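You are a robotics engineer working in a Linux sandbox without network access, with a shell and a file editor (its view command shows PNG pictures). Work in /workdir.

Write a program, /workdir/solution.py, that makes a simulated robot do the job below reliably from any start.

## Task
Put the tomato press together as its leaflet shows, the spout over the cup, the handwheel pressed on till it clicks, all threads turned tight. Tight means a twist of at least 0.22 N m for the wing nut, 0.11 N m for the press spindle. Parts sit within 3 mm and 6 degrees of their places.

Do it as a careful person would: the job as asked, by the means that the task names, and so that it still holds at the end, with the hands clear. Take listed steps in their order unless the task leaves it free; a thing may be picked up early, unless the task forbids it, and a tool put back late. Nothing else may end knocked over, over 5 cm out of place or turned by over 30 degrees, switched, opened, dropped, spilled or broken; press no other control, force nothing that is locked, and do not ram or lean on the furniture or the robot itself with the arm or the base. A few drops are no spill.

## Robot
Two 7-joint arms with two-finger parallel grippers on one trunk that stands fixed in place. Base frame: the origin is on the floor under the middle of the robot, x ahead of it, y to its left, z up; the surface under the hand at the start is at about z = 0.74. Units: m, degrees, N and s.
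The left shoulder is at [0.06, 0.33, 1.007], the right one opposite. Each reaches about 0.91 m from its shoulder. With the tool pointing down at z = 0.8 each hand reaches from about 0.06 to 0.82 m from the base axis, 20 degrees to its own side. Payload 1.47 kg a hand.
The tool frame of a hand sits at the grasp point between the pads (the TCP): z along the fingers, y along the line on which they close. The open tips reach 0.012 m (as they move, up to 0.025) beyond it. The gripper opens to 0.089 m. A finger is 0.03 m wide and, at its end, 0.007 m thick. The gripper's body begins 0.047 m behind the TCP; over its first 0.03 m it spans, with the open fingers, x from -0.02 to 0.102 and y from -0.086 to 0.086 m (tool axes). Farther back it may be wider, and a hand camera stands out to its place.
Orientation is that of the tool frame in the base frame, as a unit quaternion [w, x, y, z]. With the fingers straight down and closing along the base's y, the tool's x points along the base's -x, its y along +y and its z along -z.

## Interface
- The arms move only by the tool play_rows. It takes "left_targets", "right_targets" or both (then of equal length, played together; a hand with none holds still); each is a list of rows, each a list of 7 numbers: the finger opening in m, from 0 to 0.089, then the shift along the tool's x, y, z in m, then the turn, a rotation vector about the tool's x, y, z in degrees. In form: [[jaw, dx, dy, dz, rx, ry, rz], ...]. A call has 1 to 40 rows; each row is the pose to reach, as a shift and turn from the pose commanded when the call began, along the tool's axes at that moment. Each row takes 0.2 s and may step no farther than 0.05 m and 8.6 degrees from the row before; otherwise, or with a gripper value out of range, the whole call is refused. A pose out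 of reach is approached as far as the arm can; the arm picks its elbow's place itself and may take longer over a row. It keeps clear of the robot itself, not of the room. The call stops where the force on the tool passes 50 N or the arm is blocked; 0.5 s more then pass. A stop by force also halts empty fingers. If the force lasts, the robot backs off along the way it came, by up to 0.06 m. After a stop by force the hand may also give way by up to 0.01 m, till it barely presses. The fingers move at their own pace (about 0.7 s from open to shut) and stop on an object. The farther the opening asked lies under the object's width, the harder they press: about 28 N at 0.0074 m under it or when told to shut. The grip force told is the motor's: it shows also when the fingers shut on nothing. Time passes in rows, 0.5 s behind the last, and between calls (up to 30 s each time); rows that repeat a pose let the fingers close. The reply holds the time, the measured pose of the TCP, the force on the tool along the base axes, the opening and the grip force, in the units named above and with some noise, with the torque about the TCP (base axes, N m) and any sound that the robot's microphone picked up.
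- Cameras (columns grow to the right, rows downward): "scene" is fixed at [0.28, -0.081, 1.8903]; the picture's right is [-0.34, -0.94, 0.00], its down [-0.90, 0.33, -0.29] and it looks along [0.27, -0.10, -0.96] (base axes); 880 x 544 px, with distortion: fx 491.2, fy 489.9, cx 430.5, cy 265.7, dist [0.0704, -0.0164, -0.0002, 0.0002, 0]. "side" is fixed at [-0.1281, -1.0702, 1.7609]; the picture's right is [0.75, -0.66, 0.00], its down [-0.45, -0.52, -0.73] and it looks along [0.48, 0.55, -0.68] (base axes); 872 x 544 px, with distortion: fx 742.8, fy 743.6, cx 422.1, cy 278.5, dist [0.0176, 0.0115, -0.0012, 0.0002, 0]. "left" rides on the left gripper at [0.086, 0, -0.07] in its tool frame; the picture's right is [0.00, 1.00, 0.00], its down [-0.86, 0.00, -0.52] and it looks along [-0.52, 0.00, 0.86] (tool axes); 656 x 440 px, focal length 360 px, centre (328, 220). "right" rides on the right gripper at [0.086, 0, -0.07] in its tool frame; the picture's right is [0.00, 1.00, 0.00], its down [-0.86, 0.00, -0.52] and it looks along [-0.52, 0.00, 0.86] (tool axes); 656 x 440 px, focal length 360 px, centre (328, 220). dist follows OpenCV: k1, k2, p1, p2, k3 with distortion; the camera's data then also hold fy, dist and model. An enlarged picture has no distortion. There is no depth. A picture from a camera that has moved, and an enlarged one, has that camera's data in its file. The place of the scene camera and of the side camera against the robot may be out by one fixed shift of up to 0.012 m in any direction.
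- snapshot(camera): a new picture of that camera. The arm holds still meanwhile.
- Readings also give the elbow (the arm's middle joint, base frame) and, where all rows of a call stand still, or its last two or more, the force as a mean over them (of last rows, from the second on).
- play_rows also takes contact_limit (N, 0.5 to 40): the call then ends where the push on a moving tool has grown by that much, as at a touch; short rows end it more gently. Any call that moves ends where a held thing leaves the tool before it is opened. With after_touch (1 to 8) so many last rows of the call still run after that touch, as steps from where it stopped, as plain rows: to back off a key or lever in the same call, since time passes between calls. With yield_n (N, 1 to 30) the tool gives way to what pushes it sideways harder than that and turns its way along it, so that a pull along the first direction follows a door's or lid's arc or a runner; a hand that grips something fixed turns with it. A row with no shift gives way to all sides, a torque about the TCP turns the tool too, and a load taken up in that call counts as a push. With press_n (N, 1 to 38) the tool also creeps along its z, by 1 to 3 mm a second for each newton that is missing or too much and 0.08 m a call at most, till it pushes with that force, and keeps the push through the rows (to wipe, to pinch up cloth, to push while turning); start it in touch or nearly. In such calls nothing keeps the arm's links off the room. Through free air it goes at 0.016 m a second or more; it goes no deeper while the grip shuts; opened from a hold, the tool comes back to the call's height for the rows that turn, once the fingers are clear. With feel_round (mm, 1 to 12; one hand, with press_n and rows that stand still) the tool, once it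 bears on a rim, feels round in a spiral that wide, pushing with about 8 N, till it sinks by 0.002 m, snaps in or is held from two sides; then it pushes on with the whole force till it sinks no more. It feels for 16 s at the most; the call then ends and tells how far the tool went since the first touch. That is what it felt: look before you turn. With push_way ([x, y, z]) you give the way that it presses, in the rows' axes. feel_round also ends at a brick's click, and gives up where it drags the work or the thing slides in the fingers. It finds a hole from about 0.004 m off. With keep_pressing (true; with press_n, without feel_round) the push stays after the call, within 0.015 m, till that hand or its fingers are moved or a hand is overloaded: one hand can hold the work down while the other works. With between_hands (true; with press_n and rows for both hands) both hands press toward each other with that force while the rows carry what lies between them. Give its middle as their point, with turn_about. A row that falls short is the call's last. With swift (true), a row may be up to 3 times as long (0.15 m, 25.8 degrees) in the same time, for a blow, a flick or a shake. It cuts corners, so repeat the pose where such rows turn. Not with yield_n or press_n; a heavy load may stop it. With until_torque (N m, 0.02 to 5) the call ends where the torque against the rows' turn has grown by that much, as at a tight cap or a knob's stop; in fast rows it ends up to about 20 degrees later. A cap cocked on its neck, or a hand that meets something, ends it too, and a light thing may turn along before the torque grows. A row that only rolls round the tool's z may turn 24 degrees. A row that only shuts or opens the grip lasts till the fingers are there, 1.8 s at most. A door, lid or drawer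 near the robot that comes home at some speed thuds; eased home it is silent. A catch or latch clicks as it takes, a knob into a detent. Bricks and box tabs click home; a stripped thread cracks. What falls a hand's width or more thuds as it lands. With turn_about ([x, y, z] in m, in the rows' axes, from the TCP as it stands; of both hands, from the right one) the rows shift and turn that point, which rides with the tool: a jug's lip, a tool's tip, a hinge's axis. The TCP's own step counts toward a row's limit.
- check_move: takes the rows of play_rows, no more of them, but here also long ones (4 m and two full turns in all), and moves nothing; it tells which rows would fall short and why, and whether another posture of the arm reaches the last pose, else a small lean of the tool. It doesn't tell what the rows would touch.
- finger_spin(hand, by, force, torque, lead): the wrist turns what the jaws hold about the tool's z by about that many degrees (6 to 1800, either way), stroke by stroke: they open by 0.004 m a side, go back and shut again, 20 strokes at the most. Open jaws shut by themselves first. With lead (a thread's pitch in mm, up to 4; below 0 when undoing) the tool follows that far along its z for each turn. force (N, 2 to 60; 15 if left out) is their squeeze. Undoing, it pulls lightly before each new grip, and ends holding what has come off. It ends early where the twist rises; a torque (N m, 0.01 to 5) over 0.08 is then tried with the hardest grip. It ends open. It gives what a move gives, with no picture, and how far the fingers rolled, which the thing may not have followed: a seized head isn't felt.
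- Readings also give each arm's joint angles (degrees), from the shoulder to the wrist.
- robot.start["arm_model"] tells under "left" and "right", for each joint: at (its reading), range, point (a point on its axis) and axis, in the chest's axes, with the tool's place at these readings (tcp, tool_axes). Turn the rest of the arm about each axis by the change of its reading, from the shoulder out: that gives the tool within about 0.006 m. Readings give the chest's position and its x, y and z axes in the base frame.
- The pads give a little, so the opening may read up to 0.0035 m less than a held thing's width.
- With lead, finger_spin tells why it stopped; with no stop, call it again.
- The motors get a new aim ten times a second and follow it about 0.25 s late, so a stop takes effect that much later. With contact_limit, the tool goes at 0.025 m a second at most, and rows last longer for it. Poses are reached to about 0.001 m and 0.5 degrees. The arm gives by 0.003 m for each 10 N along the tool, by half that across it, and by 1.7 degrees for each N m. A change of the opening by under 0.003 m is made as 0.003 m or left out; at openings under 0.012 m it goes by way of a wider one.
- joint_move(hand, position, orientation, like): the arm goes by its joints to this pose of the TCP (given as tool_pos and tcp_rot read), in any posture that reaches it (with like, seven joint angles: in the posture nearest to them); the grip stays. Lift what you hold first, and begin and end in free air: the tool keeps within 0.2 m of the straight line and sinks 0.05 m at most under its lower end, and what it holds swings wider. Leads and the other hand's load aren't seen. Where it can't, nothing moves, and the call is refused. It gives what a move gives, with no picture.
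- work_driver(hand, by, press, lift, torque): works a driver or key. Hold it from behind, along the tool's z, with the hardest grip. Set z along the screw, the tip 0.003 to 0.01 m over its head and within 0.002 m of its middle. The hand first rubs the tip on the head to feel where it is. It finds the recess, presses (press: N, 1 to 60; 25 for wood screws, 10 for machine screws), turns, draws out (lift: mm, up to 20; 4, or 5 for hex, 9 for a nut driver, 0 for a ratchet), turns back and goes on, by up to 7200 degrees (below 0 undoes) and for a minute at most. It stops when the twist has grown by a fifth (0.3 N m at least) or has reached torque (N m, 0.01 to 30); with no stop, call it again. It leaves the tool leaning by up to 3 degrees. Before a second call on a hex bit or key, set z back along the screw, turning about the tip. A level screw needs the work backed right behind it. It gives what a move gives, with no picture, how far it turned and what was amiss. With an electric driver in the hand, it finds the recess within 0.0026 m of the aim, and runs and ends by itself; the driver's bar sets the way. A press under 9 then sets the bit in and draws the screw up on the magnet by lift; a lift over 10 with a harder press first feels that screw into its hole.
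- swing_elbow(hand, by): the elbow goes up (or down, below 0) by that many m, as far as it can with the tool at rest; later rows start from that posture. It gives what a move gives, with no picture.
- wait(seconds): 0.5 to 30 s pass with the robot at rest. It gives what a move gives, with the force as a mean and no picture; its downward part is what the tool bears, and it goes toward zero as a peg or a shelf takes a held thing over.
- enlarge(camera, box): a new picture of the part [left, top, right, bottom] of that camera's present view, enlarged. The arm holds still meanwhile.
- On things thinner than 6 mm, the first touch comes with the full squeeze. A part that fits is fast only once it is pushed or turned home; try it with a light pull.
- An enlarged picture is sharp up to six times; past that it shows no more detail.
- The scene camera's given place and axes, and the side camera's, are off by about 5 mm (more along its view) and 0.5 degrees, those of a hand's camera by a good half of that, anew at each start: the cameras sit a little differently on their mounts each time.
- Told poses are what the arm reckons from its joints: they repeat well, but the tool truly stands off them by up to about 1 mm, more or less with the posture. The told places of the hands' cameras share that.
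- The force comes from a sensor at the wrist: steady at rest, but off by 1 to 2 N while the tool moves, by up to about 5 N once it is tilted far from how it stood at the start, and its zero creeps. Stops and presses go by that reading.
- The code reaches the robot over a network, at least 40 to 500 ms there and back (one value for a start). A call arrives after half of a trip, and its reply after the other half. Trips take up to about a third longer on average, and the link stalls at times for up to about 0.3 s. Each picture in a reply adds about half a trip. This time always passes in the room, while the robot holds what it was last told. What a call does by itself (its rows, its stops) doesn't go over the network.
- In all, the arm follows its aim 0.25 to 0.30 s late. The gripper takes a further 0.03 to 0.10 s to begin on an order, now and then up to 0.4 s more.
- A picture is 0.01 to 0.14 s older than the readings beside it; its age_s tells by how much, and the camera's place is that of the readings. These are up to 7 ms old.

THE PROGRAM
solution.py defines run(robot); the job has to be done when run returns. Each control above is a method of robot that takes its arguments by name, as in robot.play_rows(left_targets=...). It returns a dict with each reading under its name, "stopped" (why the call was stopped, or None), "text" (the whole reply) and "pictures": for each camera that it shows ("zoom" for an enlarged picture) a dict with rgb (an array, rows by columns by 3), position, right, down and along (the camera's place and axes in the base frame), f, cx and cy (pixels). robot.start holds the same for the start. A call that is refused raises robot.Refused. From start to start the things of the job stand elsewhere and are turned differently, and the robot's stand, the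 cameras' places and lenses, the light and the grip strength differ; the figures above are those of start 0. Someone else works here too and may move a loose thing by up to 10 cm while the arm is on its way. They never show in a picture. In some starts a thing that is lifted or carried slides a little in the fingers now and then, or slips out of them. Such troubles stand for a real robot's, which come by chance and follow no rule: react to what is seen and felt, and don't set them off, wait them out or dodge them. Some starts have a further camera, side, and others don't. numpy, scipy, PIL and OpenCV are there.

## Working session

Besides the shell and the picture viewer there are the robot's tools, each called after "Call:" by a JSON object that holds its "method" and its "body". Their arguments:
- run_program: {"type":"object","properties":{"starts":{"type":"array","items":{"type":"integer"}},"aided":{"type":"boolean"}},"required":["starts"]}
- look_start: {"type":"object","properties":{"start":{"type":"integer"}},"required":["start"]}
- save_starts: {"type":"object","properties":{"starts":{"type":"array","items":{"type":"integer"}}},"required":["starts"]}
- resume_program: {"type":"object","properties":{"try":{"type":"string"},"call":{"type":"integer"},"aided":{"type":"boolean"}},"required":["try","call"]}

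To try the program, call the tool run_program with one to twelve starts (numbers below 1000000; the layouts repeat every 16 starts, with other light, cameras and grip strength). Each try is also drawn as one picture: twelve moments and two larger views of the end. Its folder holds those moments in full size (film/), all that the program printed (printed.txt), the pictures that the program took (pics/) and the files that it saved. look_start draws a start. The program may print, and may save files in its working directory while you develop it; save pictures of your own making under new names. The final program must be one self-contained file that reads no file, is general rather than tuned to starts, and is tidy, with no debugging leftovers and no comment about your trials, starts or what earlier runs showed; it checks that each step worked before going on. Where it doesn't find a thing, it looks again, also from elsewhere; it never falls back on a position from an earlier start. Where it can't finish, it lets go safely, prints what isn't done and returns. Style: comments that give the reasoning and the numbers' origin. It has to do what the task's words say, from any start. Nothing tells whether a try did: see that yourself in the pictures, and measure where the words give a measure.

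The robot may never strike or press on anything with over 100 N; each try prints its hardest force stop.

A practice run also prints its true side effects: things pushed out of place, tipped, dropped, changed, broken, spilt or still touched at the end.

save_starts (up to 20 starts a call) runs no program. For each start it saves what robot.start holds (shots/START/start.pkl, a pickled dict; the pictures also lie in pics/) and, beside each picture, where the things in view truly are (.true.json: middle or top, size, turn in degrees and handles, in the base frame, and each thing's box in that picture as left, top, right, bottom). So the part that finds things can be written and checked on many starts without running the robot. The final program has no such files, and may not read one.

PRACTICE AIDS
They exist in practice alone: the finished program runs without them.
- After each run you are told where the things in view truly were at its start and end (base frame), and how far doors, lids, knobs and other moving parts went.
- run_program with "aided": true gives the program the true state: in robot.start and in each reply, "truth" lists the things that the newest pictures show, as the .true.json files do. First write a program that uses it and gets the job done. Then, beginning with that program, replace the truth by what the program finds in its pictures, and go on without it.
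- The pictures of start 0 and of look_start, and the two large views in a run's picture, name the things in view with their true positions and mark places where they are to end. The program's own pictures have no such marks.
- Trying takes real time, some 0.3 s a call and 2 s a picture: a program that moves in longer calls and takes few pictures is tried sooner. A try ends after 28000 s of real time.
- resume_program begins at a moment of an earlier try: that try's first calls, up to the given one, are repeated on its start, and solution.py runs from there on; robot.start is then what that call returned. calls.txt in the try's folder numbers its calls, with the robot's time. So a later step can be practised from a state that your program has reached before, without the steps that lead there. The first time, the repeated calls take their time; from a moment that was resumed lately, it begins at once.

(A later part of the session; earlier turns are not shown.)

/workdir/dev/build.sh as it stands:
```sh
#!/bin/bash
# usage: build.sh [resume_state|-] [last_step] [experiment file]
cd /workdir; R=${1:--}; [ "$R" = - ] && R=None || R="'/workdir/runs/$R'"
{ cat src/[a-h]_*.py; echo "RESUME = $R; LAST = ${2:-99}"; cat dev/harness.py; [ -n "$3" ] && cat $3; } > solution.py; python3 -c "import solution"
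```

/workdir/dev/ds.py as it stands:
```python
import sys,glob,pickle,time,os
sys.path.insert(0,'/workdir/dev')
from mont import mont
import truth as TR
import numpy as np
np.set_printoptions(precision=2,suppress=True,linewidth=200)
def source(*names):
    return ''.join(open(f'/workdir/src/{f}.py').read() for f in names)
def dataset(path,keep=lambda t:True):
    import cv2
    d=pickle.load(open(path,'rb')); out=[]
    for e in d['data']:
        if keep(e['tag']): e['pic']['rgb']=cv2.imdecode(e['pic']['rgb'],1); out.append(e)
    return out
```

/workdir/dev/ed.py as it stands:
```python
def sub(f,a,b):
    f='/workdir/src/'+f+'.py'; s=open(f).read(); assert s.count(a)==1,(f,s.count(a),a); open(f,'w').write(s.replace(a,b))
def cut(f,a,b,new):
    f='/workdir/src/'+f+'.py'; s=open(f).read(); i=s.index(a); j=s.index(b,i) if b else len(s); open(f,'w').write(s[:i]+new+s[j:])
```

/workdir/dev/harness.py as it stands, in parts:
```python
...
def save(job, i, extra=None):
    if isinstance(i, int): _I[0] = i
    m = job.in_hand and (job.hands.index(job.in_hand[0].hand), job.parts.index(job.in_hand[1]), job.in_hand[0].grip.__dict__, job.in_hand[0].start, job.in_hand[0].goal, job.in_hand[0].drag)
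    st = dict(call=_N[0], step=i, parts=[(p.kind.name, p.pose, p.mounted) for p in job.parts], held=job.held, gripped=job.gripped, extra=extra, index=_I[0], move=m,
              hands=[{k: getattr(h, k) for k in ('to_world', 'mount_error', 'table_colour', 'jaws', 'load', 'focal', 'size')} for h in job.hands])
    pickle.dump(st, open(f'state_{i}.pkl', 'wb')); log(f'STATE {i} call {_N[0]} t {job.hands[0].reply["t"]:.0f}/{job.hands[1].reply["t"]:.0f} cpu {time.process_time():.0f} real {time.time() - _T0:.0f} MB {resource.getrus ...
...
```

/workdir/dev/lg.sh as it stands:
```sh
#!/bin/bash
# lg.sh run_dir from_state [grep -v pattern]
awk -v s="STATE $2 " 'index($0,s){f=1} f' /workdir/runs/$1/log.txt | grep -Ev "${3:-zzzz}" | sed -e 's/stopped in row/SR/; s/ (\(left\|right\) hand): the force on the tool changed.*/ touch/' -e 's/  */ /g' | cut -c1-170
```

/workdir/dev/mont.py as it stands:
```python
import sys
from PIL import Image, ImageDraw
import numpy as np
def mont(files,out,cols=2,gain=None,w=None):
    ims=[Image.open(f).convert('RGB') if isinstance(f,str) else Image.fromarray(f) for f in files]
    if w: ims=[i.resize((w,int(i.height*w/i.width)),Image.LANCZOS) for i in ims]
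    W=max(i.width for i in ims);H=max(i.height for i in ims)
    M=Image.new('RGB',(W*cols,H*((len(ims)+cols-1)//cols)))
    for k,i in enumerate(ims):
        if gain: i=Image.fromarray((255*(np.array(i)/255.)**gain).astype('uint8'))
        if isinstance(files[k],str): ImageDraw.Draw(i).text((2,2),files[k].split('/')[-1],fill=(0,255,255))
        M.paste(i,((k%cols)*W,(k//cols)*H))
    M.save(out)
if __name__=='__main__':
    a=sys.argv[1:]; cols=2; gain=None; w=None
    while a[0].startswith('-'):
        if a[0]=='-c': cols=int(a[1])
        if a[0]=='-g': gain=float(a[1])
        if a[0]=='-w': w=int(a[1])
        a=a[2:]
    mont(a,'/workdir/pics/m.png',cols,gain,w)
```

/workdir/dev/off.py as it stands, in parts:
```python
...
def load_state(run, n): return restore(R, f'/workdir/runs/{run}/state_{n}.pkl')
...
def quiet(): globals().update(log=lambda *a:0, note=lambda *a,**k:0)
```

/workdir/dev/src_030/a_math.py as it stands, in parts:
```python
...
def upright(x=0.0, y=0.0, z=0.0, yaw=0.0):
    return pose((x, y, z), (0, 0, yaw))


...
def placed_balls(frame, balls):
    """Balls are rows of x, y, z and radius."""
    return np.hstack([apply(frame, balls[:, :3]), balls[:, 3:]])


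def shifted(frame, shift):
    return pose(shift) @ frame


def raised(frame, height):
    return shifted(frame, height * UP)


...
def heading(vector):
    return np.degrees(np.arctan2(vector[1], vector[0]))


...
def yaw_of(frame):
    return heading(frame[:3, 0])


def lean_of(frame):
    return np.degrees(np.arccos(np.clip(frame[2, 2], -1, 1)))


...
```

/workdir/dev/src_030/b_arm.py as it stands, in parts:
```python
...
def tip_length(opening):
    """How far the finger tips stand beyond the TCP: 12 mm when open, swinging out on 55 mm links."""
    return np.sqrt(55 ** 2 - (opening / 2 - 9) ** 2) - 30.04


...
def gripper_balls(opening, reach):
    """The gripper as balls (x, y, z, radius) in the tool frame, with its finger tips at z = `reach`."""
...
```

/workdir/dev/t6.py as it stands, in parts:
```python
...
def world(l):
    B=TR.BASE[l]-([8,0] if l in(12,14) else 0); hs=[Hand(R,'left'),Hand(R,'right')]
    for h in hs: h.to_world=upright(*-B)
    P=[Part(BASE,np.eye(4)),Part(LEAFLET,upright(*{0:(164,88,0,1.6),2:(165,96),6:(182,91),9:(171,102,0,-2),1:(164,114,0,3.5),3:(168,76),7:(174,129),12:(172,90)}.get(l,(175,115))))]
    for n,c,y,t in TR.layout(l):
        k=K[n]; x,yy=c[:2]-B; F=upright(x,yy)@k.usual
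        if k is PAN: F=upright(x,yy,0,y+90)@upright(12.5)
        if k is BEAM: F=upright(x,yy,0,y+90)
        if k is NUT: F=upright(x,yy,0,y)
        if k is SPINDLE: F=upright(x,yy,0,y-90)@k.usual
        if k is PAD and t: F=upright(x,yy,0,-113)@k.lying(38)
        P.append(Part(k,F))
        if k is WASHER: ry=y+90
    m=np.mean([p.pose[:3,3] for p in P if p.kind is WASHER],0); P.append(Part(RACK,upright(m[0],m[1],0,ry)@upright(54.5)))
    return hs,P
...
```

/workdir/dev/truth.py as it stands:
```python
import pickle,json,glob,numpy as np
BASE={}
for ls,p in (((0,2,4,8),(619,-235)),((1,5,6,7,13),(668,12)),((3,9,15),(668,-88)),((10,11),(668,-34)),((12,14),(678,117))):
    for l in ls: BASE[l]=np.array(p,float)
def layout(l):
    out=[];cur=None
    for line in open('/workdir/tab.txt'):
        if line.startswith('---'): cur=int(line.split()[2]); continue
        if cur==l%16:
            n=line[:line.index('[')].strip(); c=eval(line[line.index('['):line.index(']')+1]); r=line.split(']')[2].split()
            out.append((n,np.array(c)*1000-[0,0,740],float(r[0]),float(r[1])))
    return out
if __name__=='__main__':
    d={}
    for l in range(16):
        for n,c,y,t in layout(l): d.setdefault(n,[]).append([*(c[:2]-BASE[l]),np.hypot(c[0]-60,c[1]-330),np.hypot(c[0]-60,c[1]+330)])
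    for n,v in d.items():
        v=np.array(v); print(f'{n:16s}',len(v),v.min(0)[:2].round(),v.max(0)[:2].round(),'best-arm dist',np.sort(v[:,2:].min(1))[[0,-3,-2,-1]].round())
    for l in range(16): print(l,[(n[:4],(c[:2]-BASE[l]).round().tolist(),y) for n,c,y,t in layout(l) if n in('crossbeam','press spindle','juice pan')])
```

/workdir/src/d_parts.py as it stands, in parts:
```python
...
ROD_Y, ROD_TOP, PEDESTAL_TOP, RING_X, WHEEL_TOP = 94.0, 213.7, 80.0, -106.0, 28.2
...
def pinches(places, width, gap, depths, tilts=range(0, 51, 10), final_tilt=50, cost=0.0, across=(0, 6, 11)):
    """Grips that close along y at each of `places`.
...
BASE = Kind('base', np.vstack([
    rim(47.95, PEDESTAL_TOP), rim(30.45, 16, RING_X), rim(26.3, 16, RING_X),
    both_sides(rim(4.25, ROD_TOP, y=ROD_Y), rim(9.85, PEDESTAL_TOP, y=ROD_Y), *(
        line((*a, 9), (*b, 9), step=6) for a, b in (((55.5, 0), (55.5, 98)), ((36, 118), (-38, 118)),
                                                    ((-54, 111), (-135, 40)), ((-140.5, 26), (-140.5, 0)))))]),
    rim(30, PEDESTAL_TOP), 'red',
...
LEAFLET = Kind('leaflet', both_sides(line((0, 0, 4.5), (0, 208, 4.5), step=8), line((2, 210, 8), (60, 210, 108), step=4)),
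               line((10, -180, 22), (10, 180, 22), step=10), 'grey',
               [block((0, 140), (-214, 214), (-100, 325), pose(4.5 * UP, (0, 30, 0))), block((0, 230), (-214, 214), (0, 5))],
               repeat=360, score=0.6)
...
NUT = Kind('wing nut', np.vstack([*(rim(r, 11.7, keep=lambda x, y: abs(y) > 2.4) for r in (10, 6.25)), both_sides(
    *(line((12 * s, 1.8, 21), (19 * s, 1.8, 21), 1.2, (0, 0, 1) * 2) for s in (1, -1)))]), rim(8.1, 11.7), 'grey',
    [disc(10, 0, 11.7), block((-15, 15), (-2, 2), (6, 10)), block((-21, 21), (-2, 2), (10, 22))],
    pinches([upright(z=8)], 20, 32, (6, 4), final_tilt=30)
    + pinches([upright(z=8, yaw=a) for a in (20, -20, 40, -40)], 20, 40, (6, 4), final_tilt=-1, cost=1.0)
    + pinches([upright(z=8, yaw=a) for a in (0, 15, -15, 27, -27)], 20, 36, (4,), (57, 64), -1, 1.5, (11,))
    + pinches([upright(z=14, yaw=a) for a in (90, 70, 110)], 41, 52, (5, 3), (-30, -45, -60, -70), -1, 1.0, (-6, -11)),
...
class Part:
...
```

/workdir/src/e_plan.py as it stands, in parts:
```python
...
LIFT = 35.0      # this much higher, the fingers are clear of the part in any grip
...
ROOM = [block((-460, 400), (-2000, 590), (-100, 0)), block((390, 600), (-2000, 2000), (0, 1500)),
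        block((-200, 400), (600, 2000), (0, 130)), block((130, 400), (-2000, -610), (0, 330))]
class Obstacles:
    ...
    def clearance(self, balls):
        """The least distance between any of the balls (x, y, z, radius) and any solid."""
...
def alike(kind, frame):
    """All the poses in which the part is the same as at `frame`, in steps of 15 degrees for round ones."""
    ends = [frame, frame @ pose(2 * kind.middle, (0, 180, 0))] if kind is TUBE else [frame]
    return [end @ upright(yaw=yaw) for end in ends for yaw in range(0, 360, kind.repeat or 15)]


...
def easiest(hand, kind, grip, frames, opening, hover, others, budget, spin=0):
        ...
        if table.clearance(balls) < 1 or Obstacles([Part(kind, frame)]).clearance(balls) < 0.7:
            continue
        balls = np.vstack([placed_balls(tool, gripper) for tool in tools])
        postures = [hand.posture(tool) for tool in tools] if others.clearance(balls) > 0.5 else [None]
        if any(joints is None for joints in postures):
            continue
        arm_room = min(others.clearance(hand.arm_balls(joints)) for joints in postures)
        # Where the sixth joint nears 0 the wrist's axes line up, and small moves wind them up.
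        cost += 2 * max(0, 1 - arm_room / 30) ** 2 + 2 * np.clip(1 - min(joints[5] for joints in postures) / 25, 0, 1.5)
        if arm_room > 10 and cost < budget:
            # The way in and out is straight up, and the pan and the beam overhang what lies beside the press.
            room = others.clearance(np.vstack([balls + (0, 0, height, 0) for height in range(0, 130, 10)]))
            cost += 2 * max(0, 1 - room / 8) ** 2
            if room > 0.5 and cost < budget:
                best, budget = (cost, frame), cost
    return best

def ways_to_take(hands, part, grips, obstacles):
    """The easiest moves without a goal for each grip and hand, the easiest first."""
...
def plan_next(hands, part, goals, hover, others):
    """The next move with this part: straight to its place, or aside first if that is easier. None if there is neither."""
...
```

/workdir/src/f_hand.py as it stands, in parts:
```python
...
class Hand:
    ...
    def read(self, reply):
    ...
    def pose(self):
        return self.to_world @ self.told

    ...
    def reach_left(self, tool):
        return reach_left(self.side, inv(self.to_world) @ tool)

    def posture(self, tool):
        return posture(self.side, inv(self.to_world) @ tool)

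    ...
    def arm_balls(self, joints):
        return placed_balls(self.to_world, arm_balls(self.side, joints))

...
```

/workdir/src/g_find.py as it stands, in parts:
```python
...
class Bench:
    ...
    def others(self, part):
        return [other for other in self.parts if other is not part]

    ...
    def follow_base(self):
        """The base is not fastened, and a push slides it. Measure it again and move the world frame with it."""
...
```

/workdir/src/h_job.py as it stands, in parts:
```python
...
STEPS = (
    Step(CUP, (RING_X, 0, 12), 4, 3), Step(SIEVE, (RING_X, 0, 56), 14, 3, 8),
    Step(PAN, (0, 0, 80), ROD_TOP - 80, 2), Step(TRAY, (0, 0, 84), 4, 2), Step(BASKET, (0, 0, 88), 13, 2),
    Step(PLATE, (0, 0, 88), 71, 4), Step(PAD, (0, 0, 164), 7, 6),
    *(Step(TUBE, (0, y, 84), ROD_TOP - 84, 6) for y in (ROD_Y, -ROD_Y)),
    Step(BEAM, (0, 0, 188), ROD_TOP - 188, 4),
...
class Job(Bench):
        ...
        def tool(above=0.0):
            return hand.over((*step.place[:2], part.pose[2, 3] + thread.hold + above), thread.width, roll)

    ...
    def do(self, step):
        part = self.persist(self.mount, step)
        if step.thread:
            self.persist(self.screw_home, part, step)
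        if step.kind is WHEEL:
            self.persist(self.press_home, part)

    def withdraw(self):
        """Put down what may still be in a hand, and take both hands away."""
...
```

```bash
cd /workdir; python3 - <<'EOF'
s=open('dev/t6.py').read()
import re
a=s.index('{0:(164,88'); b=s.index('.get(l')
s=s[:a]+'{0:(164,87,0,1),1:(164,115,0,3.7),2:(165,96),3:(169,76),4:(169,167),5:(179,155,0,1),6:(182,91),7:(173,129),8:(177,102,0,1),9:(171,102,0,-2),10:(165,108,0,-4.7),11:(171,100),12:(172,90),13:(172,100),14:(173,109),15:(176,72,0,-1)}'+s[b:]
open('dev/t6.py','w').write(s)
EOF
(python3 dev/t6.py all 0 1 2 3 4 5 6 7 > /tmp/a.txt &  python3 dev/t6.py all 8 9 10 11 12 13 14 15 > /tmp/b.txt; wait); cat /tmp/a.txt /tmp/b.txt
```

```text
0: cup:r0.0/t0(4s) siev:r0.5/t0(4s) pan:r0.2/t0 tray:r1.6/t0 bask:r0.0/t0 plat:r0.0/t0 pad:r0.4/t0 tube:r0.1/t0 tube:r0.1/t0 cros:r1.7/t9[y97 (120, 0)]>r0.6/t0(5s) wash:r1.7/t0 wash:r1.7/t0 wing:r2.4/t30 wing:r8.0/t39>r0.2/t0 spin:r6.3/t30 hand:r1.8/t0
1: cup:l0.0/t0 siev:l0.5/t0 pan:l0.2/t0 tray:l1.6/t0 bask:l0.0/t0 plat:r0.3/t9 pad:r0.7/t9 tube:r1.8/t30 tube:r0.4/t9 cros:l4.6/t20[y-90 (170, 0)]>l1.2/t9 wash:r4.1/t19 wash:r1.7/t0 wing:l0.2/t0 wing:r7.5/t50>r0.1/t0 spin:r6.5/t30 hand:r3.0/t20
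2: cup:r0.0/t0 siev:r0.5/t0 pan:r0.2/t0 tray:r1.6/t0 bask:r0.0/t0 plat:r0.0/t0 pad:r0.4/t0 tube:r0.1/t0 tube:r0.1/t0 cros:r2.8/t30 wash:r1.7/t0(4s) wash:r1.7/t0 wing:r0.0/t0 wing:r0.9/t0 spin:r3.6/t30 hand:r5.8/t39
3: cup:l0.0/t0 siev:r0.5/t0(4s) pan:l0.4/t0 tray:l1.7/t0 bask:r0.0/t0 plat:r0.3/t9 pad:r0.5/t0 tube:r1.0/t20 tube:r0.2/t0 cros:r4.2/t22[y-90 (170, -30)]>r0.5/t0(4s) wash:r2.8/t9 wash:r1.7/t0 wing:r1.0/t9 wing:r0.2/t0 spin:r3.7/t40 hand:r3.7/t30
4: cup:r0.0/t0 siev:r0.5/t0(4s) pan:r0.2/t0 tray:l2.3/t0>r1.6/t0(4s) bask:r0.0/t0 plat:r0.0/t0 pad:r0.4/t0 tube:r0.1/t0 tube:r0.1/t0 cros:r1.7/t0[y75 (170, 30)]>r0.4/t0(4s) wash:r1.7/t0 wash:r1.7/t0 wing:r0.3/t0 wing:r0.5/t0 spin:r3.4/t40 hand:r5.6/t39
5: cup:l0.0/t0 siev:l0.5/t0 pan:l0.2/t0 tray:l1.6/t0 bask:l0.0/t0 plat:r0.3/t9 pad:r0.7/t9 tube:r1.8/t30 tube:r0.4/t9 cros:l4.3/t14[y-98 (170, 45)]>l1.0/t9 wash:r4.1/t19 wash:r1.7/t0 wing:r1.6/t20 wing:r1.5/t20 spin:r8.6/t14>r3.7/t30 hand:r5.2/t39
6: cup:r0.0/t0 siev:l0.5/t0 pan:l0.5/t0 tray:l1.6/t0 bask:l0.0/t0 plat:r0.3/t9 pad:r0.7/t9 tube:r1.8/t30 tube:r0.4/t9 cros:l2.7/t4[y-95 (120, 30)]>l1.0/t9 wash:r4.4/t20 wash:r1.7/t0 wing:l0.0/t0 wing:r0.2/t0 spin:r5.6/t0>r3.7/t30 hand:r5.4/t39
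7: cup:l0.0/t0 siev:l0.5/t0 pan:l0.2/t0 tray:l1.6/t0 bask:l0.0/t0 plat:r0.3/t9 pad:r0.7/t9 tube:r1.8/t30 tube:r0.4/t9 cros:l5.5/t22[y-90 (240, 45)]>l1.0/t9 wash:r4.3/t20 wash:r1.7/t0 wing:r1.7/t20 wing:r0.1/t0 spin:r3.4/t40 hand:r3.7/t30
8: cup:r0.0/t0(4s) siev:r0.5/t0(4s) pan:r0.2/t0 tray:r1.6/t0 bask:r0.0/t0 plat:r0.0/t0 pad:r0.4/t0 tube:r0.1/t0 tube:r0.1/t0 cros:r0.9/t0[y95 (120, -15)]>r0.3/t0(6s) wash:r1.7/t0 wash:r1.7/t0 wing:r0.1/t0 wing:r0.2/t0 spin:r6.7/t14>r3.7/t30 hand:r5.4/t39
9: cup:r0.0/t0 siev:l0.5/t0 pan:l0.4/t0 tray:r1.6/t0 bask:r0.0/t0 plat:r0.0/t0 pad:r0.4/t0 tube:r1.0/t20 tube:r0.2/t0 cros:r3.2/t9[y-87 (170, 0)]>r0.3/t0 wash:r2.8/t9 wash:r1.7/t0 wing:r1.3/t10 wing:r0.0/t0 spin:r3.3/t40 hand:r3.7/t30
10: cup:r0.0/t0 siev:r0.5/t0(4s) pan:l0.2/t0 tray:l1.6/t0 bask:r0.0/t0 plat:r2.1/t30 pad:r0.4/t0 tube:r1.0/t20 tube:r0.4/t9 cros:l5.2/t30[y-94 (170, 15)]>l1.7/t20 wash:r3.9/t9 wash:r1.7/t0 wing:r1.3/t9 wing:r0.0/t0 spin:r3.6/t30 hand:r5.5/t39
11: cup:r0.0/t0 siev:l0.5/t0 pan:l0.2/t0 tray:l1.6/t0 bask:r0.0/t0 plat:r1.1/t20 pad:r0.4/t0 tube:r1.0/t20 tube:r0.4/t9 cros:r4.5/t30[y-94 (170, -15)]>r1.1/t10 wash:r3.6/t9 wash:r1.7/t0 wing:r1.9/t9 wing:r0.2/t0 spin:r6.6/t39 hand:r5.5/t39
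12: cup:l0.0/t0 siev:l0.5/t0 pan:l0.2/t0 tray:l1.6/t0 bask:l0.0/t0 plat:l0.9/t20 pad:r2.4/t7 tube:l1.1/t20 tube:r1.0/t20 cros:l5.1/t40[y-98 (240, 15)]>l0.3/t0 wash:l2.9/t9(4s) wash:l2.8/t9(4s) wing:r0.3/t0>l0.0/t0 wing:r0.9/t9 spin:r3.4/t40 hand:r3.8/t30
13: cup:l0.0/t0 siev:l0.5/t0 pan:l0.2/t0 tray:l1.6/t0 bask:l0.0/t0 plat:r4.0/t39 pad:r1.0/t9 tube:r1.8/t30 tube:r0.4/t9 cros:l5.8/t22[y-90 (240, 45)]>l1.0/t9 wash:r4.3/t20 wash:r1.7/t0 wing:r3.3/t19 wing:r0.1/t0 spin:l3.6/t40 hand:l2.2/t9
14: cup:r0.0/t0 siev:r0.5/t0 pan:l1.1/t0 tray:l1.6/t0 bask:l0.0/t0 plat:r1.7/t30 pad:l0.4/t0 tube:l1.0/t20 tube:r1.0/t20 cros:l1.4/t4[y-95 (170, 45)]>l0.2/t0 wash:l2.5/t0 wash:r2.8/t9 wing:r0.3/t0>l0.0/t0 wing:r0.8/t9 spin:r7.6/t30 hand:r3.8/t30
15: cup:r0.0/t0 siev:r0.5/t0 pan:l0.4/t0 tray:l1.7/t0 bask:r0.0/t0 plat:r0.0/t0 pad:r0.4/t0 tube:r1.0/t20 tube:r0.2/t0 cros:r1.5/t4[y-95 (170, -30)]>r0.2/t0 wash:r2.8/t9 wash:r1.7/t0 wing:r0.8/t9 wing:NONE spin:r3.5/t40 hand:r5.1/t39
```

```bash
cd /workdir; cat > dev/q.py <<'EOF'
from off import *; quiet()
job,st=load_state('030_start95',13)
p=[p for p in job.parts if p.kind is NUT and not p.mounted][0]
print(p.pose[:3,3], yaw_of(p.pose), [(q.kind.name,q.pose[:3,3].round(1),yaw_of(q.pose)) for q in job.parts if q.kind is LEAFLET])
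import ds
B=TR.BASE[15]; print([(n,c[:2]-B,y) for n,c,y,t in TR.layout(15) if 'nut' in n])
obs=Obstacles(job.others(p)); table=Obstacles([],ROOM); h=job.hands[1]
for a,gap,tilt,depth,ac in itertools.product((0,10,15,20,25,30,35,40,-15,-27),(34,36,40),(50,55,60,65),(4,),(6,11)):
    g=pinches([upright(z=8,yaw=a)],20,gap,(depth,),(tilt,),-1,1.5,(ac,))[0]
    for f in alike(NUT,p.pose):
        t=f@g.tool; sl=min(h.reach_left(t),h.reach_left(raised(t,LIFT)))
        if sl<2: continue
        b=placed_balls(t,gripper_balls(gap,tip_length(20))); q=h.posture(t)
        c=(table.clearance(b),Obstacles([Part(NUT,f)]).clearance(b),obs.clearance(np.vstack([b+(0,0,z,0) for z in range(0,130,10)])))
        if c[0]>0.5 and c[1]>0 and c[2]>0 and q is not None: print(a,gap,tilt,ac,'slack %.0f'%sl,np.round(c,1),'q6 %.0f'%q[5],'arm %.0f'%obs.clearance(h.arm_balls(q)), 'lean', lean_of(t).round())
EOF
cd dev; python3 q.py
```

```text
Traceback (most recent call last):
  File "/workdir/dev/q.py", line 2, in <module>
    job,st=load_state('030_start95',13)
           ~~~~~~~~~~^^^^^^^^^^^^^^^^^^
  File "/workdir/dev/off.py", line 11, in load_state
    def load_state(run, n): return restore(R, f'/workdir/runs/{run}/state_{n}.pkl')
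                                   ~~~~~~~^^^^^^^^^^^^^^^^^^^^^^^^^^^^^^^^^^^^^^^^^
  File "<string>", line 36, in restore
FileNotFoundError: [Errno 2] No such file or directory: '/workdir/runs/030_start95/state_13.pkl'
```

```bash
cd /workdir; ls runs/030_start95/*.pkl | tail -12 | xargs -n1 basename | tr '\n' ' '; dev/lg.sh 030_start95 12 'score|start |travel' | head -12; sed -i "s/'030_start95',13/'030_start95',12/; s/^p=\[p for.*/p=max([p for p in job.parts if p.kind is NUT and not p.mounted],key=lambda p:p.pose[0,3])/" dev/q.py; cd dev; python3 q.py
```

```text
state_3.pkl state_4.pkl state_5.pkl state_6.pkl state_7.pkl state_8.pkl state_9.pkl state_t609.pkl state_t625.pkl state_t641.pkl state_t657.pkl state_t673.pkl [600] STATE 12 call 600 t 520/1138 cpu 75 real 1321 MB 311
[609] seen wing nut share 0.78 moved by [-0.6 0.2 0. ] lean 0.0 foot [ 245.7 -175.7 0. ]
[609] TROUBLE neither hand finds a way to take the wing nut
[609] STATE t609 call 609 t 520/1151 cpu 77 real 1335 MB 311
Trouble: neither hand finds a way to take the wing nut.
[625] seen wing nut share 0.71 moved by [-0. 0.3 -0. ] lean 0.0 foot [ 245.7 -175.5 0. ]
[625] TROUBLE neither hand finds a way to take the wing nut
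[625] STATE t625 call 625 t 1162/1174 cpu 79 real 1357 MB 311
Trouble: neither hand finds a way to take the wing nut.
[641] seen wing nut share 0.78 moved by [-0.1 -0.2 0. ] lean 0.0 foot [ 245.6 -175.7 0. ]
[641] TROUBLE neither hand finds a way to take the wing nut
[641] STATE t641 call 641 t 1185/1196 cpu 81 real 1379 MB 311
[ 246.33 -175.89    0.  ] 6.563210256355445 [('leaflet', array([175.6,  71.7,   0. ]), np.float64(-0.8212781921489322))]
[('wing nut', array([  63., -264.]), -11.0), ('wing nut', array([ 248., -173.]), 7.0)]
20 34 55 11 slack 19 [2.8 7.  1. ] q6 7 arm 47 lean 125.0
20 34 60 11 slack 23 [2.9 7.  3. ] q6 2 arm 39 lean 120.0
20 34 65 11 slack 26 [3.  7.1 4.7] q6 -2 arm 33 lean 115.0
20 36 55 11 slack 19 [2.8 8.  0.3] q6 7 arm 47 lean 125.0
20 36 60 11 slack 23 [2.9 8.  2.3] q6 2 arm 39 lean 120.0
20 36 65 11 slack 26 [3.  8.1 4. ] q6 -2 arm 33 lean 115.0
20 40 60 11 slack 23 [ 2.9 10.   1. ] q6 2 arm 39 lean 120.0
20 40 65 11 slack 26 [ 3.  10.1  2.2] q6 -2 arm 33 lean 115.0
25 34 50 11 slack 7 [2.8 6.4 2.3] q6 21 arm 55 lean 130.0
25 34 55 11 slack 14 [2.8 6.3 3.2] q6 14 arm 49 lean 125.0
25 34 60 11 slack 18 [2.9 6.3 4.1] q6 9 arm 42 lean 120.0
25 34 65 11 slack 21 [3.  6.4 5.1] q6 6 arm 38 lean 115.0
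25 36 50 11 slack 7 [2.8 7.4 1.5] q6 21 arm 55 lean 130.0
25 36 55 11 slack 14 [2.8 7.3 2.3] q6 14 arm 49 lean 125.0
25 36 60 11 slack 18 [2.9 7.3 3.2] q6 9 arm 42 lean 120.0
25 36 65 11 slack 21 [3.  7.4 4.2] q6 6 arm 38 lean 115.0
25 40 55 11 slack 14 [2.8 9.3 0.6] q6 14 arm 49 lean 125.0
25 40 60 11 slack 18 [2.9 9.3 1.6] q6 9 arm 42 lean 120.0
25 40 65 11 slack 21 [3.  9.4 2.5] q6 6 arm 38 lean 115.0
30 34 55 11 slack 7 [2.8 4.8 3.1] q6 23 arm 42 lean 125.0
30 34 60 11 slack 11 [2.9 5.  4.2] q6 18 arm 41 lean 120.0
30 34 65 11 slack 14 [3.  4.8 5.3] q6 16 arm 36 lean 115.0
30 36 55 11 slack 7 [2.8 5.8 2.3] q6 23 arm 42 lean 125.0
30 36 60 11 slack 11 [2.9 6.  3.4] q6 18 arm 41 lean 120.0
30 36 65 11 slack 14 [3.  5.8 4.5] q6 16 arm 36 lean 115.0
30 40 55 11 slack 7 [2.8 7.8 0.7] q6 23 arm 42 lean 125.0
30 40 60 11 slack 11 [2.9 7.9 1.8] q6 18 arm 41 lean 120.0
30 40 65 11 slack 14 [3.  7.8 2.9] q6 16 arm 36 lean 115.0
35 34 60 11 slack 3 [2.9 3.4 4.4] q6 30 arm 27 lean 120.0
35 34 65 11 slack 6 [3.  3.3 5.7] q6 27 arm 23 lean 115.0
35 36 60 11 slack 3 [2.9 4.4 3.7] q6 30 arm 27 lean 120.0
35 36 65 11 slack 6 [3.  4.3 4.9] q6 27 arm 23 lean 115.0
35 40 60 11 slack 3 [2.9 6.4 2.2] q6 30 arm 27 lean 120.0
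35 40 65 11 slack 6 [3.  6.3 3.4] q6 27 arm 23 lean 115.0
```

```bash
cd /workdir; cat > dev/q.py <<'EOF'
from off import *; quiet()
job,st=load_state('030_start95',12)
p=max([p for p in job.parts if p.kind is NUT and not p.mounted],key=lambda p:p.pose[0,3])
obs=Obstacles(job.others(p))
for dx,dy,yaw in ((0,0,0),(2,3,0),(2,3,3),(3,5,-4),(0,6,0)):
    q=Part(NUT,shifted(p.pose@upright(yaw=yaw),(dx,dy,0)))
    t=ways_to_take(job.hands,q,NUT.grips,obs)
    print(dx,dy,yaw,[(round(m.cost,1),round(180-lean_of(m.start@m.grip.tool)),round(heading(m.grip.tool[:3,1]))) for m in t])
    gs=[upright(0,ROD_Y,213.5,a) for a in range(0,180,15)]
    m=plan_next(job.hands,q,gs,11,job.others(p)); print(m and (m.cost,m.goal[:3,3],yaw_of(m.goal),m.hand.posture(m.goal@m.grip.tool).round()))
EOF
cd dev; python3 q.py
```

```text
0 0 0 [(np.float64(6.9), 57, -63)]
(np.float64(12.684434957372519), array([-230.,    0.,    0.]), np.float64(0.0), array([ 31.,  43.,   8., 157.,  11., -77.,  -2.]))
2 3 0 []
None
2 3 3 []
None
3 5 -4 []
None
0 6 0 []
None
```

```bash
cd /workdir; cat > dev/p.py <<'EOF'
from ed import *
sub('d_parts','for a in (0, 15, -15, 27, -27)], 20, 36, (4,), (57, 64), -1, 1.5, (11,))','for a in (0, 20, -20, 30, -30)], 20, 34, (4,), (56, 62), -1, 1.5, (11,))')
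sub('e_plan','2 * np.clip(1 - min(joints[5] for joints in postures) / 25, 0, 1.5)','2 * max(0, 1 - min(joints[5] for joints in postures) / 25)')
EOF
cd dev; python3 p.py; time python3 q.py
```

```text
0 0 0 [(np.float64(6.4), 56, -60), (np.float64(6.7), 62, -60), (np.float64(7.9), 56, -70), (np.float64(8.0), 62, -70)]
(np.float64(10.339890699276255), array([-230.,    0.,    0.]), np.float64(-135.0), array([ 59.,  63., -18.,  67., -13., 105., 150.]))
2 3 0 [(np.float64(7.6), 62, -60)]
(np.float64(11.286961647826887), array([-230.,    0.,    0.]), np.float64(-135.0), array([ 59.,  63., -18.,  67., -13., 105., 150.]))
2 3 3 [(np.float64(7.3), 62, -60), (np.float64(8.4), 62, -70)]
(np.float64(11.00002869867953), array([-230.,    0.,    0.]), np.float64(-135.0), array([ 59.,  63., -18.,  67., -13., 105., 150.]))
3 5 -4 []
None
0 6 0 []
None
real	0m4.254s
user	0m3.990s
sys	0m0.232s
```

```bash
cd /workdir
cat > dev/x9.py <<'EOF'
def experiment(job, robot, st):
    job.follow_base()
    for i in range(st['step'], 16):
        save(job, i); job.do(STEPS[i])
        if i in (13, 15): job.follow_base()
    job.withdraw()
EOF
dev/build.sh 030_start95/state_12.pkl 99 dev/x9.py
```

```text
(no output)
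```

Call:
{"method": "resume_program", "body": {"try": "030_start95", "call": 600}}

```text
start 95: the program ran to its end; ended at 2174 s after 514 calls; force stops 0; side effects: none; picture: runs/031_start95/film.png
truly, at the start (base frame, m): juice cup middle [0.479, 0.06, 0.77], turned -95.0 degrees; seed sieve middle [0.449, 0.173, 0.75], turned 52.0 degrees; juice pan middle [0.693, 0.173, 0.751], turned -96.0 degrees; drain tray middle [0.616, 0.37, 0.749], turned -2.0 degrees; press basket middle [0.414, -0.163, 0.776], turned -166.0 degrees; pressing plate middle [0.631, -0.308, 0.781], turned -2.0 degrees; thrust pad middle [0.742, -0.459, 0.749], turned 67.0 degrees; spacer tube middle [0.625, -0.425, 0.814], turned -95.0 degrees; washer middle [0.555, -0.42, 0.772], turned -95.0 degrees; spacer tube middle [0.682, -0.43, 0.814], turned -95.0 degrees; washer middle [0.55, -0.473, 0.772], turned -95.0 degrees; crossbeam middle [0.787, -0.117, 0.748], turned -99.0 degrees; wing nut middle [0.731, -0.352, 0.751], turned -11.0 degrees; wing nut middle [0.916, -0.26, 0.751], turned 7.0 degrees; press spindle middle [0.699, -0.576, 0.753], turned -39.0 degrees; handwheel middle [0.902, -0.367, 0.754], turned -16.0 degrees
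truly, at the end (base frame, m): juice cup middle [0.565, -0.084, 0.782], turned -118.0 degrees; seed sieve middle [0.565, -0.084, 0.806], turned 59.0 degrees; juice pan middle [0.657, -0.085, 0.831], turned -90.0 degrees; drain tray middle [0.67, -0.084, 0.833], turned -83.0 degrees; press basket middle [0.67, -0.084, 0.864], turned -171.0 degrees; pressing plate middle [0.671, -0.083, 0.869], turned 5.0 degrees; thrust pad middle [0.672, -0.083, 0.913], turned 112.0 degrees; spacer tube middle [0.67, 0.01, 0.876], turned -61.0 degrees; washer middle [0.67, 0.009, 0.945], turned -53.0 degrees; spacer tube middle [0.671, -0.179, 0.876], turned -71.0 degrees; washer middle [0.67, -0.179, 0.945], turned -57.0 degrees; crossbeam middle [0.67, -0.085, 0.936], turned -90.0 degrees; wing nut middle [0.67, -0.179, 0.957], turned 53.0 degrees; wing nut middle [0.67, 0.009, 0.957], turned 5.0 degrees; press spindle middle [0.67, -0.085, 0.957], turned -75.0 degrees; handwheel middle [0.67, -0.085, 0.992], turned 5.0 degrees
```

```bash
cd /workdir; cat runs/031_start95/log.txt | grep -Ev 'score|start |stroke|tighten ' | sed 's/  */ /g' | cut -c1-170 | head -120
```

```text
[601] travel right [-51. -63. 371.] lack 0 miss [ 1.1 -0.2 0.5] slack 49 elbow 522/523 armroom 363 q [22 21 -6 67 3 87 93]
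[604] travel right [-34. 3. 378.] lack 0 miss [ 0.3 0.3 -0.7] slack 36 elbow 509/510 armroom 368 q [18 26 8 61 -4 84 2]
[607] travel right [-94. 37. 371.] lack 0 miss [ 0. -1. -0.] slack 49 elbow 521/523 armroom 376 q [ 12 22 23 68 -9 87 -90]
[609] base share 0.41 at [-0.2 -0.4 -0. ] yaw 0.24
[609] STATE 12 call 609 t 1138/1156 cpu 2 real 1018 MB 117
[611] travel right [ 191. -180. 131.] lack 0 miss [-0.1 -0.5 0.8] slack 16 elbow 363/363 armroom 96 q [ 9 61 -10 48 11 46 96]
[614] travel right [ 191. -180. 131.] lack 0 miss [ 0.2 -0.4 -0.2] slack 16 elbow 361/363 armroom 100 q [ 2 61 5 48 -6 46 2]
[617] travel right [ 205. -197. 91.] lack 0 miss [-0.1 0. -0.3] slack 21 elbow 343/349 armroom 81 q [ -6 66 20 52 -25 36 -90]
[619] seen wing nut share 0.77 moved by [-0.8 -0.1 0. ] lean 0.0 foot [ 245.5 -176. 0. ]
[619] plan wing nut right cost 10.3 tilt 62/62 at [-12. -7. 28.] goal [-230. 0. 0.] lean 0
[622] travel right [ 235. -184. 63.] lack 0 miss [-0.3 -0.4 1. ] slack 20 elbow 267/275 armroom 45 q [-22 84 54 52 9 14 -77]
[624] low look share 0.95 shift [ 0.6 -0.3 0. ]
[625] elbow 16 -> 50.09 [-10.3 76. 24.9 47. 57.7 23.5 -98.5] [-19.01 80.93 46. 50.47 25.69 16.43 -86. ]
[633] gripped 19.9 (want 20) miss [-0.2 0. 0.3] force [ 0.2 -0.7 -0.5]
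[636] held slide -0.0 width 19.9 F [ 0.2 -0.5 -0.8]
[639] travel right [-227. 13. 62.] lack 0 miss [-0.3 0.5 0.7] slack 52 elbow 357/375 armroom 133 q [ 70 64 -37 69 -2 106 140]
[641] held slide 0.1 width 19.9 F [ 0.2 -0.6 0. ]
[643] set down at -0.4
[646] travel right [-237. 16. 102.] lack 0 miss [-0. -0.3 -0.3] slack 260 elbow 549/550 armroom 217 q [ 68 9 -33 130 8 43 97]
[649] travel right [-245. -10. 102.] lack 0 miss [0.2 0. 0.4] slack 281 elbow 555/555 armroom 225 q [ 56 5 -24 134 3 41 -2]
[652] travel right [-218. -13. 102.] lack 0 miss [ 0.2 0.2 -0.1] slack 260 elbow 550/550 armroom 202 q [ 51 8 -20 130 4 42 -106]
[654] seen wing nut share 0.75 moved by [-0.1 0.1 0. ] lean 0.0 foot [-230.1 0.1 0. ]
[654] plan wing nut left cost 1.0 tilt 10/10 at [-4. 0. 29.] goal [ 0. 94. 214.] lean 0
[656] travel right [-421. -475. 360.] lack 0 miss [ 0.7 -0.6 0.5] slack 243 elbow 518/537 armroom 534 q [ -7 -41 -28 125 -18 92 20]
[659] travel left [-228. 3. 64.] lack 0 miss [-0.3 2.2 -0.6] slack 167 elbow 498/497 armroom 166 q [ 36 29 9 107 8 44 -90]
[661] low look share 0.91 shift [ 0.6 -0.5 0. ]
[669] gripped 18.9 (want 20) miss [ 0.4 0. -0.4] force [-0.3 -0.3 -0.4]
[672] held slide -0.3 width 18.9 F [ 0.1 -0.1 -0.3]
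[672] turning range 60 -60
[674] travel left [ -3. 92. 269.] lack 0 miss [0.3 0.9 1.2] slack 13 elbow 434/434 armroom 256 q [ 40 46 -21 46 7 84 56]
[676] held slide -0.4 width 18.9 F [-0.6 -0.2 0.3]
[680] down -> [-0.5 0.3 0.3] entry 1.0 F [ 0.2 -0.3 0.7] stopped in row 7 (left hand): the force on the tool changed by as much
[682] turned [-0.3 0.3 -0.4] F [ 0.9 -0.5 3.3] T [0.06 0. 0.05]
[683] pulled [-0.4 0.4 -0.4] F [ -0.8 0.4 -10.9] T [ 0.01 -0.08 0.03]
[686] travel left [-12. 119. 318.] lack 0 miss [ 0.1 -0.2 0.3] slack 31 elbow 482/482 armroom 285 q [ 23 34 5 58 -3 78 -70]
[690] travel left [-27. 89. 318.] lack 0 miss [-0.7 -0.8 -0.4] slack 31 elbow 481/483 armroom 286 q [ 38 34 -14 58 8 79 68]
[692] mounted wing nut share 0.94 off [-0.4 0.1 0.5] yaw 0.5
[694] travel left [-12. 119. 318.] lack 0 miss [-0.2 0.2 0.6] slack 31 elbow 485/483 armroom 285 q [ 24 33 4 60 -3 77 -70]
[698] travel left [-27. 90. 318.] lack 0 miss [-0.6 -0.6 -0. ] slack 31 elbow 481/483 armroom 286 q [ 38 34 -15 59 9 78 67]
[700] mounted wing nut share 0.94 off [0.1 0.2 0.5] yaw 0.2
[702] travel left [ -1. 95. 276.] lack 0 miss [-0.2 0.2 0.2] slack 6 elbow 420/421 armroom 241 q [ 25 49 6 38 -4 89 -60]
[702] screw left lean 3.0 roll 62
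[783] tightened [np.float64(0.61), np.float64(0.5), np.float64(0.5), np.float64(0.46)]
[785] tight True left -26
[785] STATE 13 call 785 t 1544/1267 cpu 9 real 1689 MB 167
[787] travel left [-422. 644. 360.] lack 0 miss [0.3 0.2 0.3] slack 243 elbow 526/537 armroom 481 q [-16 -39 -23 126 -14 91 16]
[789] travel right [ 65. -251. 102.] lack 0 miss [ 0.4 -0.1 0.5] slack 44 elbow 414/420 armroom 146 q [ 12 51 -20 65 17 67 94]
[792] travel right [ 43. -267. 102.] lack 0 miss [0.1 0.2 0.2] slack 65 elbow 444/443 armroom 163 q [ 0 43 -3 75 2 61 -1]
[795] travel right [ 64. -285. 102.] lack 0 miss [-0.2 -0.2 -0. ] slack 44 elbow 416/420 armroom 181 q [-12 50 15 65 -12 67 -95]
[797] seen wing nut share 0.79 moved by [-0.7 0.5 0. ] lean 0.0 foot [ 60.4 -267.3 0. ]
[797] plan wing nut right cost 0.0 tilt 0/0 at [ 0. 0. 27.] goal [ 0. -94. 214.] lean 0
[799] travel right [ 60. -267. 62.] lack 0 miss [ 0.3 0.2 -0.2] slack 52 elbow 412/412 armroom 136 q [ 1 51 -4 69 3 60 7]
[801] low look share 0.92 shift [-0.1 0.2 0. ]
[809] gripped 18.9 (want 20) miss [ 0.1 -0. -0.1] force [ 0.2 -0.4 -0.5]
[812] held slide -0.0 width 18.9 F [ 0. -0.2 -0.8]
[812] turning range 60 -60
[813] travel right [ 0. -94. 267.] lack 0 miss [0. 0.2 0.1] slack 43 elbow 483/485 armroom 254 q [ 6 33 12 65 -7 82 -58]
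[815] held slide -0.2 width 18.9 F [ 0.4 -0.3 -0.8]
[819] down -> [-0.1 -0.4 -0. ] entry 1.0 F [0.1 0.1 0.8] stopped in row 7 (right hand): the force on the tool changed by as muc
[821] turned [-0.6 1.1 -0.5] F [-3.9 2.7 4.1] T [-0.02 0.09 0.05]
[822] pulled [-0.8 1.1 -0.5] F [ 0.4 3.2 -5.8] T [0.19 0.02 0.04]
[825] travel right [-10. -79. 320.] lack 0 miss [ 0.5 -0.2 0.7] slack 25 elbow 481/481 armroom 286 q [20 34 -8 55 4 91 70]
[829] travel right [ -2. -112. 320.] lack 0 miss [-0.7 0.1 0.2] slack 25 elbow 482/481 armroom 287 q [ 5 34 13 55 -7 92 -68]
[831] mounted wing nut share 0.90 off [0.1 0.4 1.2] yaw 0.2
[833] travel right [-10. -79. 320.] lack 0 miss [ 0.2 0.1 -0.5] slack 24 elbow 481/481 armroom 286 q [20 34 -8 55 4 91 70]
[837] travel right [ -2. -111. 320.] lack 0 miss [ 0.4 0.1 -0.2] slack 24 elbow 481/481 armroom 287 q [ 5 34 13 55 -7 92 -68]
[839] mounted wing nut share 0.89 off [-0.1 0. 1.1] yaw -0.2
[841] travel right [ -0. -94. 276.] lack 0 miss [-0.2 0.8 -0. ] slack 40 elbow 484/484 armroom 242 q [18 33 -6 64 3 83 57]
[841] screw right lean 0.0 roll 59
[922] tightened [np.float64(0.53), np.float64(0.51), np.float64(0.53), np.float64(0.43)]
[924] tight True left -23
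[926] travel right [-51. -63. 371.] lack 0 miss [-0.1 -0.2 0.1] slack 49 elbow 523/523 armroom 348 q [22 21 -6 68 3 87 93]
[929] travel right [-34. 3. 378.] lack 0 miss [-0.3 0.8 0.2] slack 36 elbow 509/510 armroom 353 q [18 25 8 61 -4 84 2]
[932] travel right [-94. 37. 371.] lack 0 miss [ 0.2 -0.7 -0.4] slack 49 elbow 522/523 armroom 359 q [ 12 21 23 68 -9 87 -90]
[934] base share 0.36 at [-0.3 -0.2 -0. ] yaw 0.04
[934] STATE 14 call 934 t 1552/1826 cpu 13 real 2113 MB 168
[937] travel right [ 37. -476. 104.] lack 0 miss [-0.2 -0.1 0.8] slack 31 elbow 398/402 armroom 118 q [-10 54 -18 58 15 70 95]
[940] travel right [ 12. -485. 104.] lack 0 miss [-0.1 0.6 -0.5] slack 51 elbow 431/430 armroom 129 q [-20 46 -1 70 1 64 0]
[943] travel right [ 25. -509. 104.] lack 0 miss [-0.1 -0.6 0.1] slack 31 elbow 399/403 armroom 101 q [-31 54 16 58 -13 70 -96]
[945] seen spindle share 0.57 moved by [-0.1 0.5 0. ] lean 80.0 foot [ 36.3 -497.4 0. ]
[945] plan spindle right cost 5.5 tilt 30/50 at [14. 0. 62.] goal [ 0. 0. 202.] lean 0
[948] travel right [ 9. -476. 67.] lack 0 miss [ 0. 0.3 -0.6] slack 171 elbow 472/473 armroom 170 q [ -2 37 -19 108 -4 9 28]
[950] low look share 0.59 shift [-0. -0. 0.]
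[958] gripped 30.0 (want 30) miss [ 0.1 0. -0.2] force [-0.3 -0.2 0. ]
[961] held slide 0.8 width 30.0 F [-0.9 -0.1 -1.4]
[961] turning range 20 -35
[963] travel right [ 5. -14. 292.] lack 0 miss [-1. 0.8 -1. ] slack 12 elbow 410/409 armroom 192 q [ 2 51 5 43 44 99 77]
[965] held slide -0.1 width 30.0 F [-0.5 -0.3 -1.4]
[968] down -> [-0.3 -0.2 0.2] entry 2.0 F [-0.5 0.1 0.9] stopped in row 7 (right hand): the force on the tool changed by as muc
[969] turned [ 0.3 0.3 -0.2] F [-0.7 0.9 3. ] T [ 0.07 -0.01 -0.01]
[970] pulled [-0.1 0.1 -0.1] F [ 3. 1.7 -6.3] T [ 0.01 -0.11 -0.03]
[973] travel right [-19. 10. 327.] lack 0 miss [ 0.4 -0.6 0.2] slack 26 elbow 483/482 armroom 257 q [23 33 1 56 0 86 72]
[977] travel right [ -7. -21. 327.] lack 0 miss [-0.3 0.2 0. ] slack 26 elbow 480/482 armroom 257 q [ 8 35 21 55 -12 87 -66]
[979] mounted spindle share 0.57 off [-0.2 -0.5 0.1] yaw 0.0
[981] travel right [-19. 10. 327.] lack 0 miss [0.1 0.4 0.1] slack 26 elbow 481/483 armroom 257 q [23 34 0 55 0 86 71]
[985] travel right [ -7. -21. 327.] lack 0 miss [ 0.1 0.5 -0.1] slack 26 elbow 481/482 armroom 258 q [ 9 34 20 56 -12 86 -67]
[987] mounted spindle share 0.55 off [0. 0.1 0.3] yaw 0.0
[988] travel right [ -0. -0. 297.] lack 0 miss [-0.3 -0.6 0.3] slack 7 elbow 434/436 armroom 227 q [ 14 46 21 40 -16 96 -85]
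[988] screw right lean 0.0 roll -90
[1051] tightened [np.float64(0.28), np.float64(0.25), np.float64(0.24), np.float64(0.22)]
[1053] tight True left -3
[1053] STATE 15 call 1053 t 1552/2051 cpu 17 real 2418 MB 169
[1055] travel right [ 196. -263. 101.] lack 0 miss [ 0.4 -0.5 1. ] slack 14 elbow 344/346 armroom 113 q [ 4 65 -13 46 14 44 96]
[1058] travel right [ 177. -280. 92.] lack 0 miss [-0. 0.6 0.8] slack 34 elbow 376/377 armroom 129 q [-5 58 5 60 -5 37 3]
[1061] travel right [ 195. -298. 101.] lack 0 miss [ 0.2 -0.3 -0.4] slack 14 elbow 340/346 armroom 155 q [-13 66 21 46 -24 46 -92]
[1063] seen handwheel share 0.82 moved by [ 0.4 -0.2 0. ] lean 0.0 foot [ 231.7 -282.7 0. ]
[1063] plan handwheel right cost 3.6 tilt 40/40 at [-2. 0. 39.] goal [ 0. 0. 240.] lean 0
[1066] travel right [ 229. -282. 74.] lack 0 miss [-0.1 0.3 -1.1] slack 16 elbow 315/315 armroom 88 q [ 5 71 -13 48 -8 25 32]
[1068] low look share 0.85 shift [-0.3 0.6 0. ]
[1076] gripped 26.9 (want 27) miss [ 0.4 -0. 0.2] force [-0.7 -0.6 -0.6]
[1079] held slide 0.3 width 26.9 F [-0.6 -0.4 -1.3]
[1081] travel right [ -2. 0. 316.] lack 0 miss [-0.1 -0. 0.5] slack 159 elbow 544/544 armroom 250 q [ 36 11 -12 104 -27 31 44]
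[1083] held slide 0.3 width 26.9 F [-0.5 -0.4 -1.2]
[1087] down -> [-0.4 0.4 0.3] entry 12.0 F [-0.4 0.1 1.4] stopped in row 17 (right hand): the force on the tool changed by as mu
[1090] travel right [-19. 10. 347.] lack 0 miss [-0.1 -0. -0.4] slack 16 elbow 475/474 armroom 279 q [ 28 36 -10 49 6 90 69]
[1094] travel right [ -7. -21. 347.] lack 0 miss [0.3 0.4 0.2] slack 16 elbow 473/474 armroom 280 q [ 15 36 11 48 -6 91 -69]
[1096] mounted handwheel share 0.84 off [ 0.1 -0. 0.9] yaw 0.0
[1097] travel right [ -0. -0. 307.] lack 0 miss [-0.1 -0.8 -0.5] slack 7 elbow 444/441 armroom 239 q [22 43 1 42 -1 94 0]
[1099] press right lean 0.0 at [ -0.38 0.36 292.28]
[1100] pressed [ -0.68 0.26 292.08] F [-0.9 -0.7 14.8] 
```

```bash
cd /workdir; ls runs/031_start95/*base*; python3 -c "
import cv2,glob,numpy as np
ims=[cv2.imread(f) for f in sorted(glob.glob('runs/031_start95/*base*'))]
cv2.imwrite('pics/m.png',np.hstack([cv2.resize(i,(800,537)) for i in ims[:2]]))"; grep 'base share' runs/031_start95/log.txt; grep -h -A1 calibrated runs/030_start95/log.txt
```

```text
runs/031_start95/s0609_base_look.jpg
runs/031_start95/s0934_base_look.jpg
runs/031_start95/s1112_base_look.jpg
[609]   base share 0.41 at [-0.2 -0.4 -0. ] yaw 0.24
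[934]   base share 0.36 at [-0.3 -0.2 -0. ] yaw 0.04
[1112]   base share 0.34 at [ 0.3 -0.2  0. ] yaw -0.14
[28] calibrated left 0.62 [-2.    1.2  -0.24] 0.11 [-2.18  1.78 -2.85] [-0.05 -0.07  0.09]
[28]    with pads 0.98 0.62 [-1.98  1.2  -0.25] 0.11 [-2.21  1.83 -2.75] [-0.04 -0.07  0.11]
--
[75] calibrated right 0.56 [-2.11  1.34  0.48] 0.33 [1.12 0.93 3.03] [-0.03  0.19  0.1 ]
[75]    with pads 0.99 0.56 [-1.98  1.38  0.32] 0.34 [0.94 0.75 3.29] [-0.04  0.22  0.13]
```

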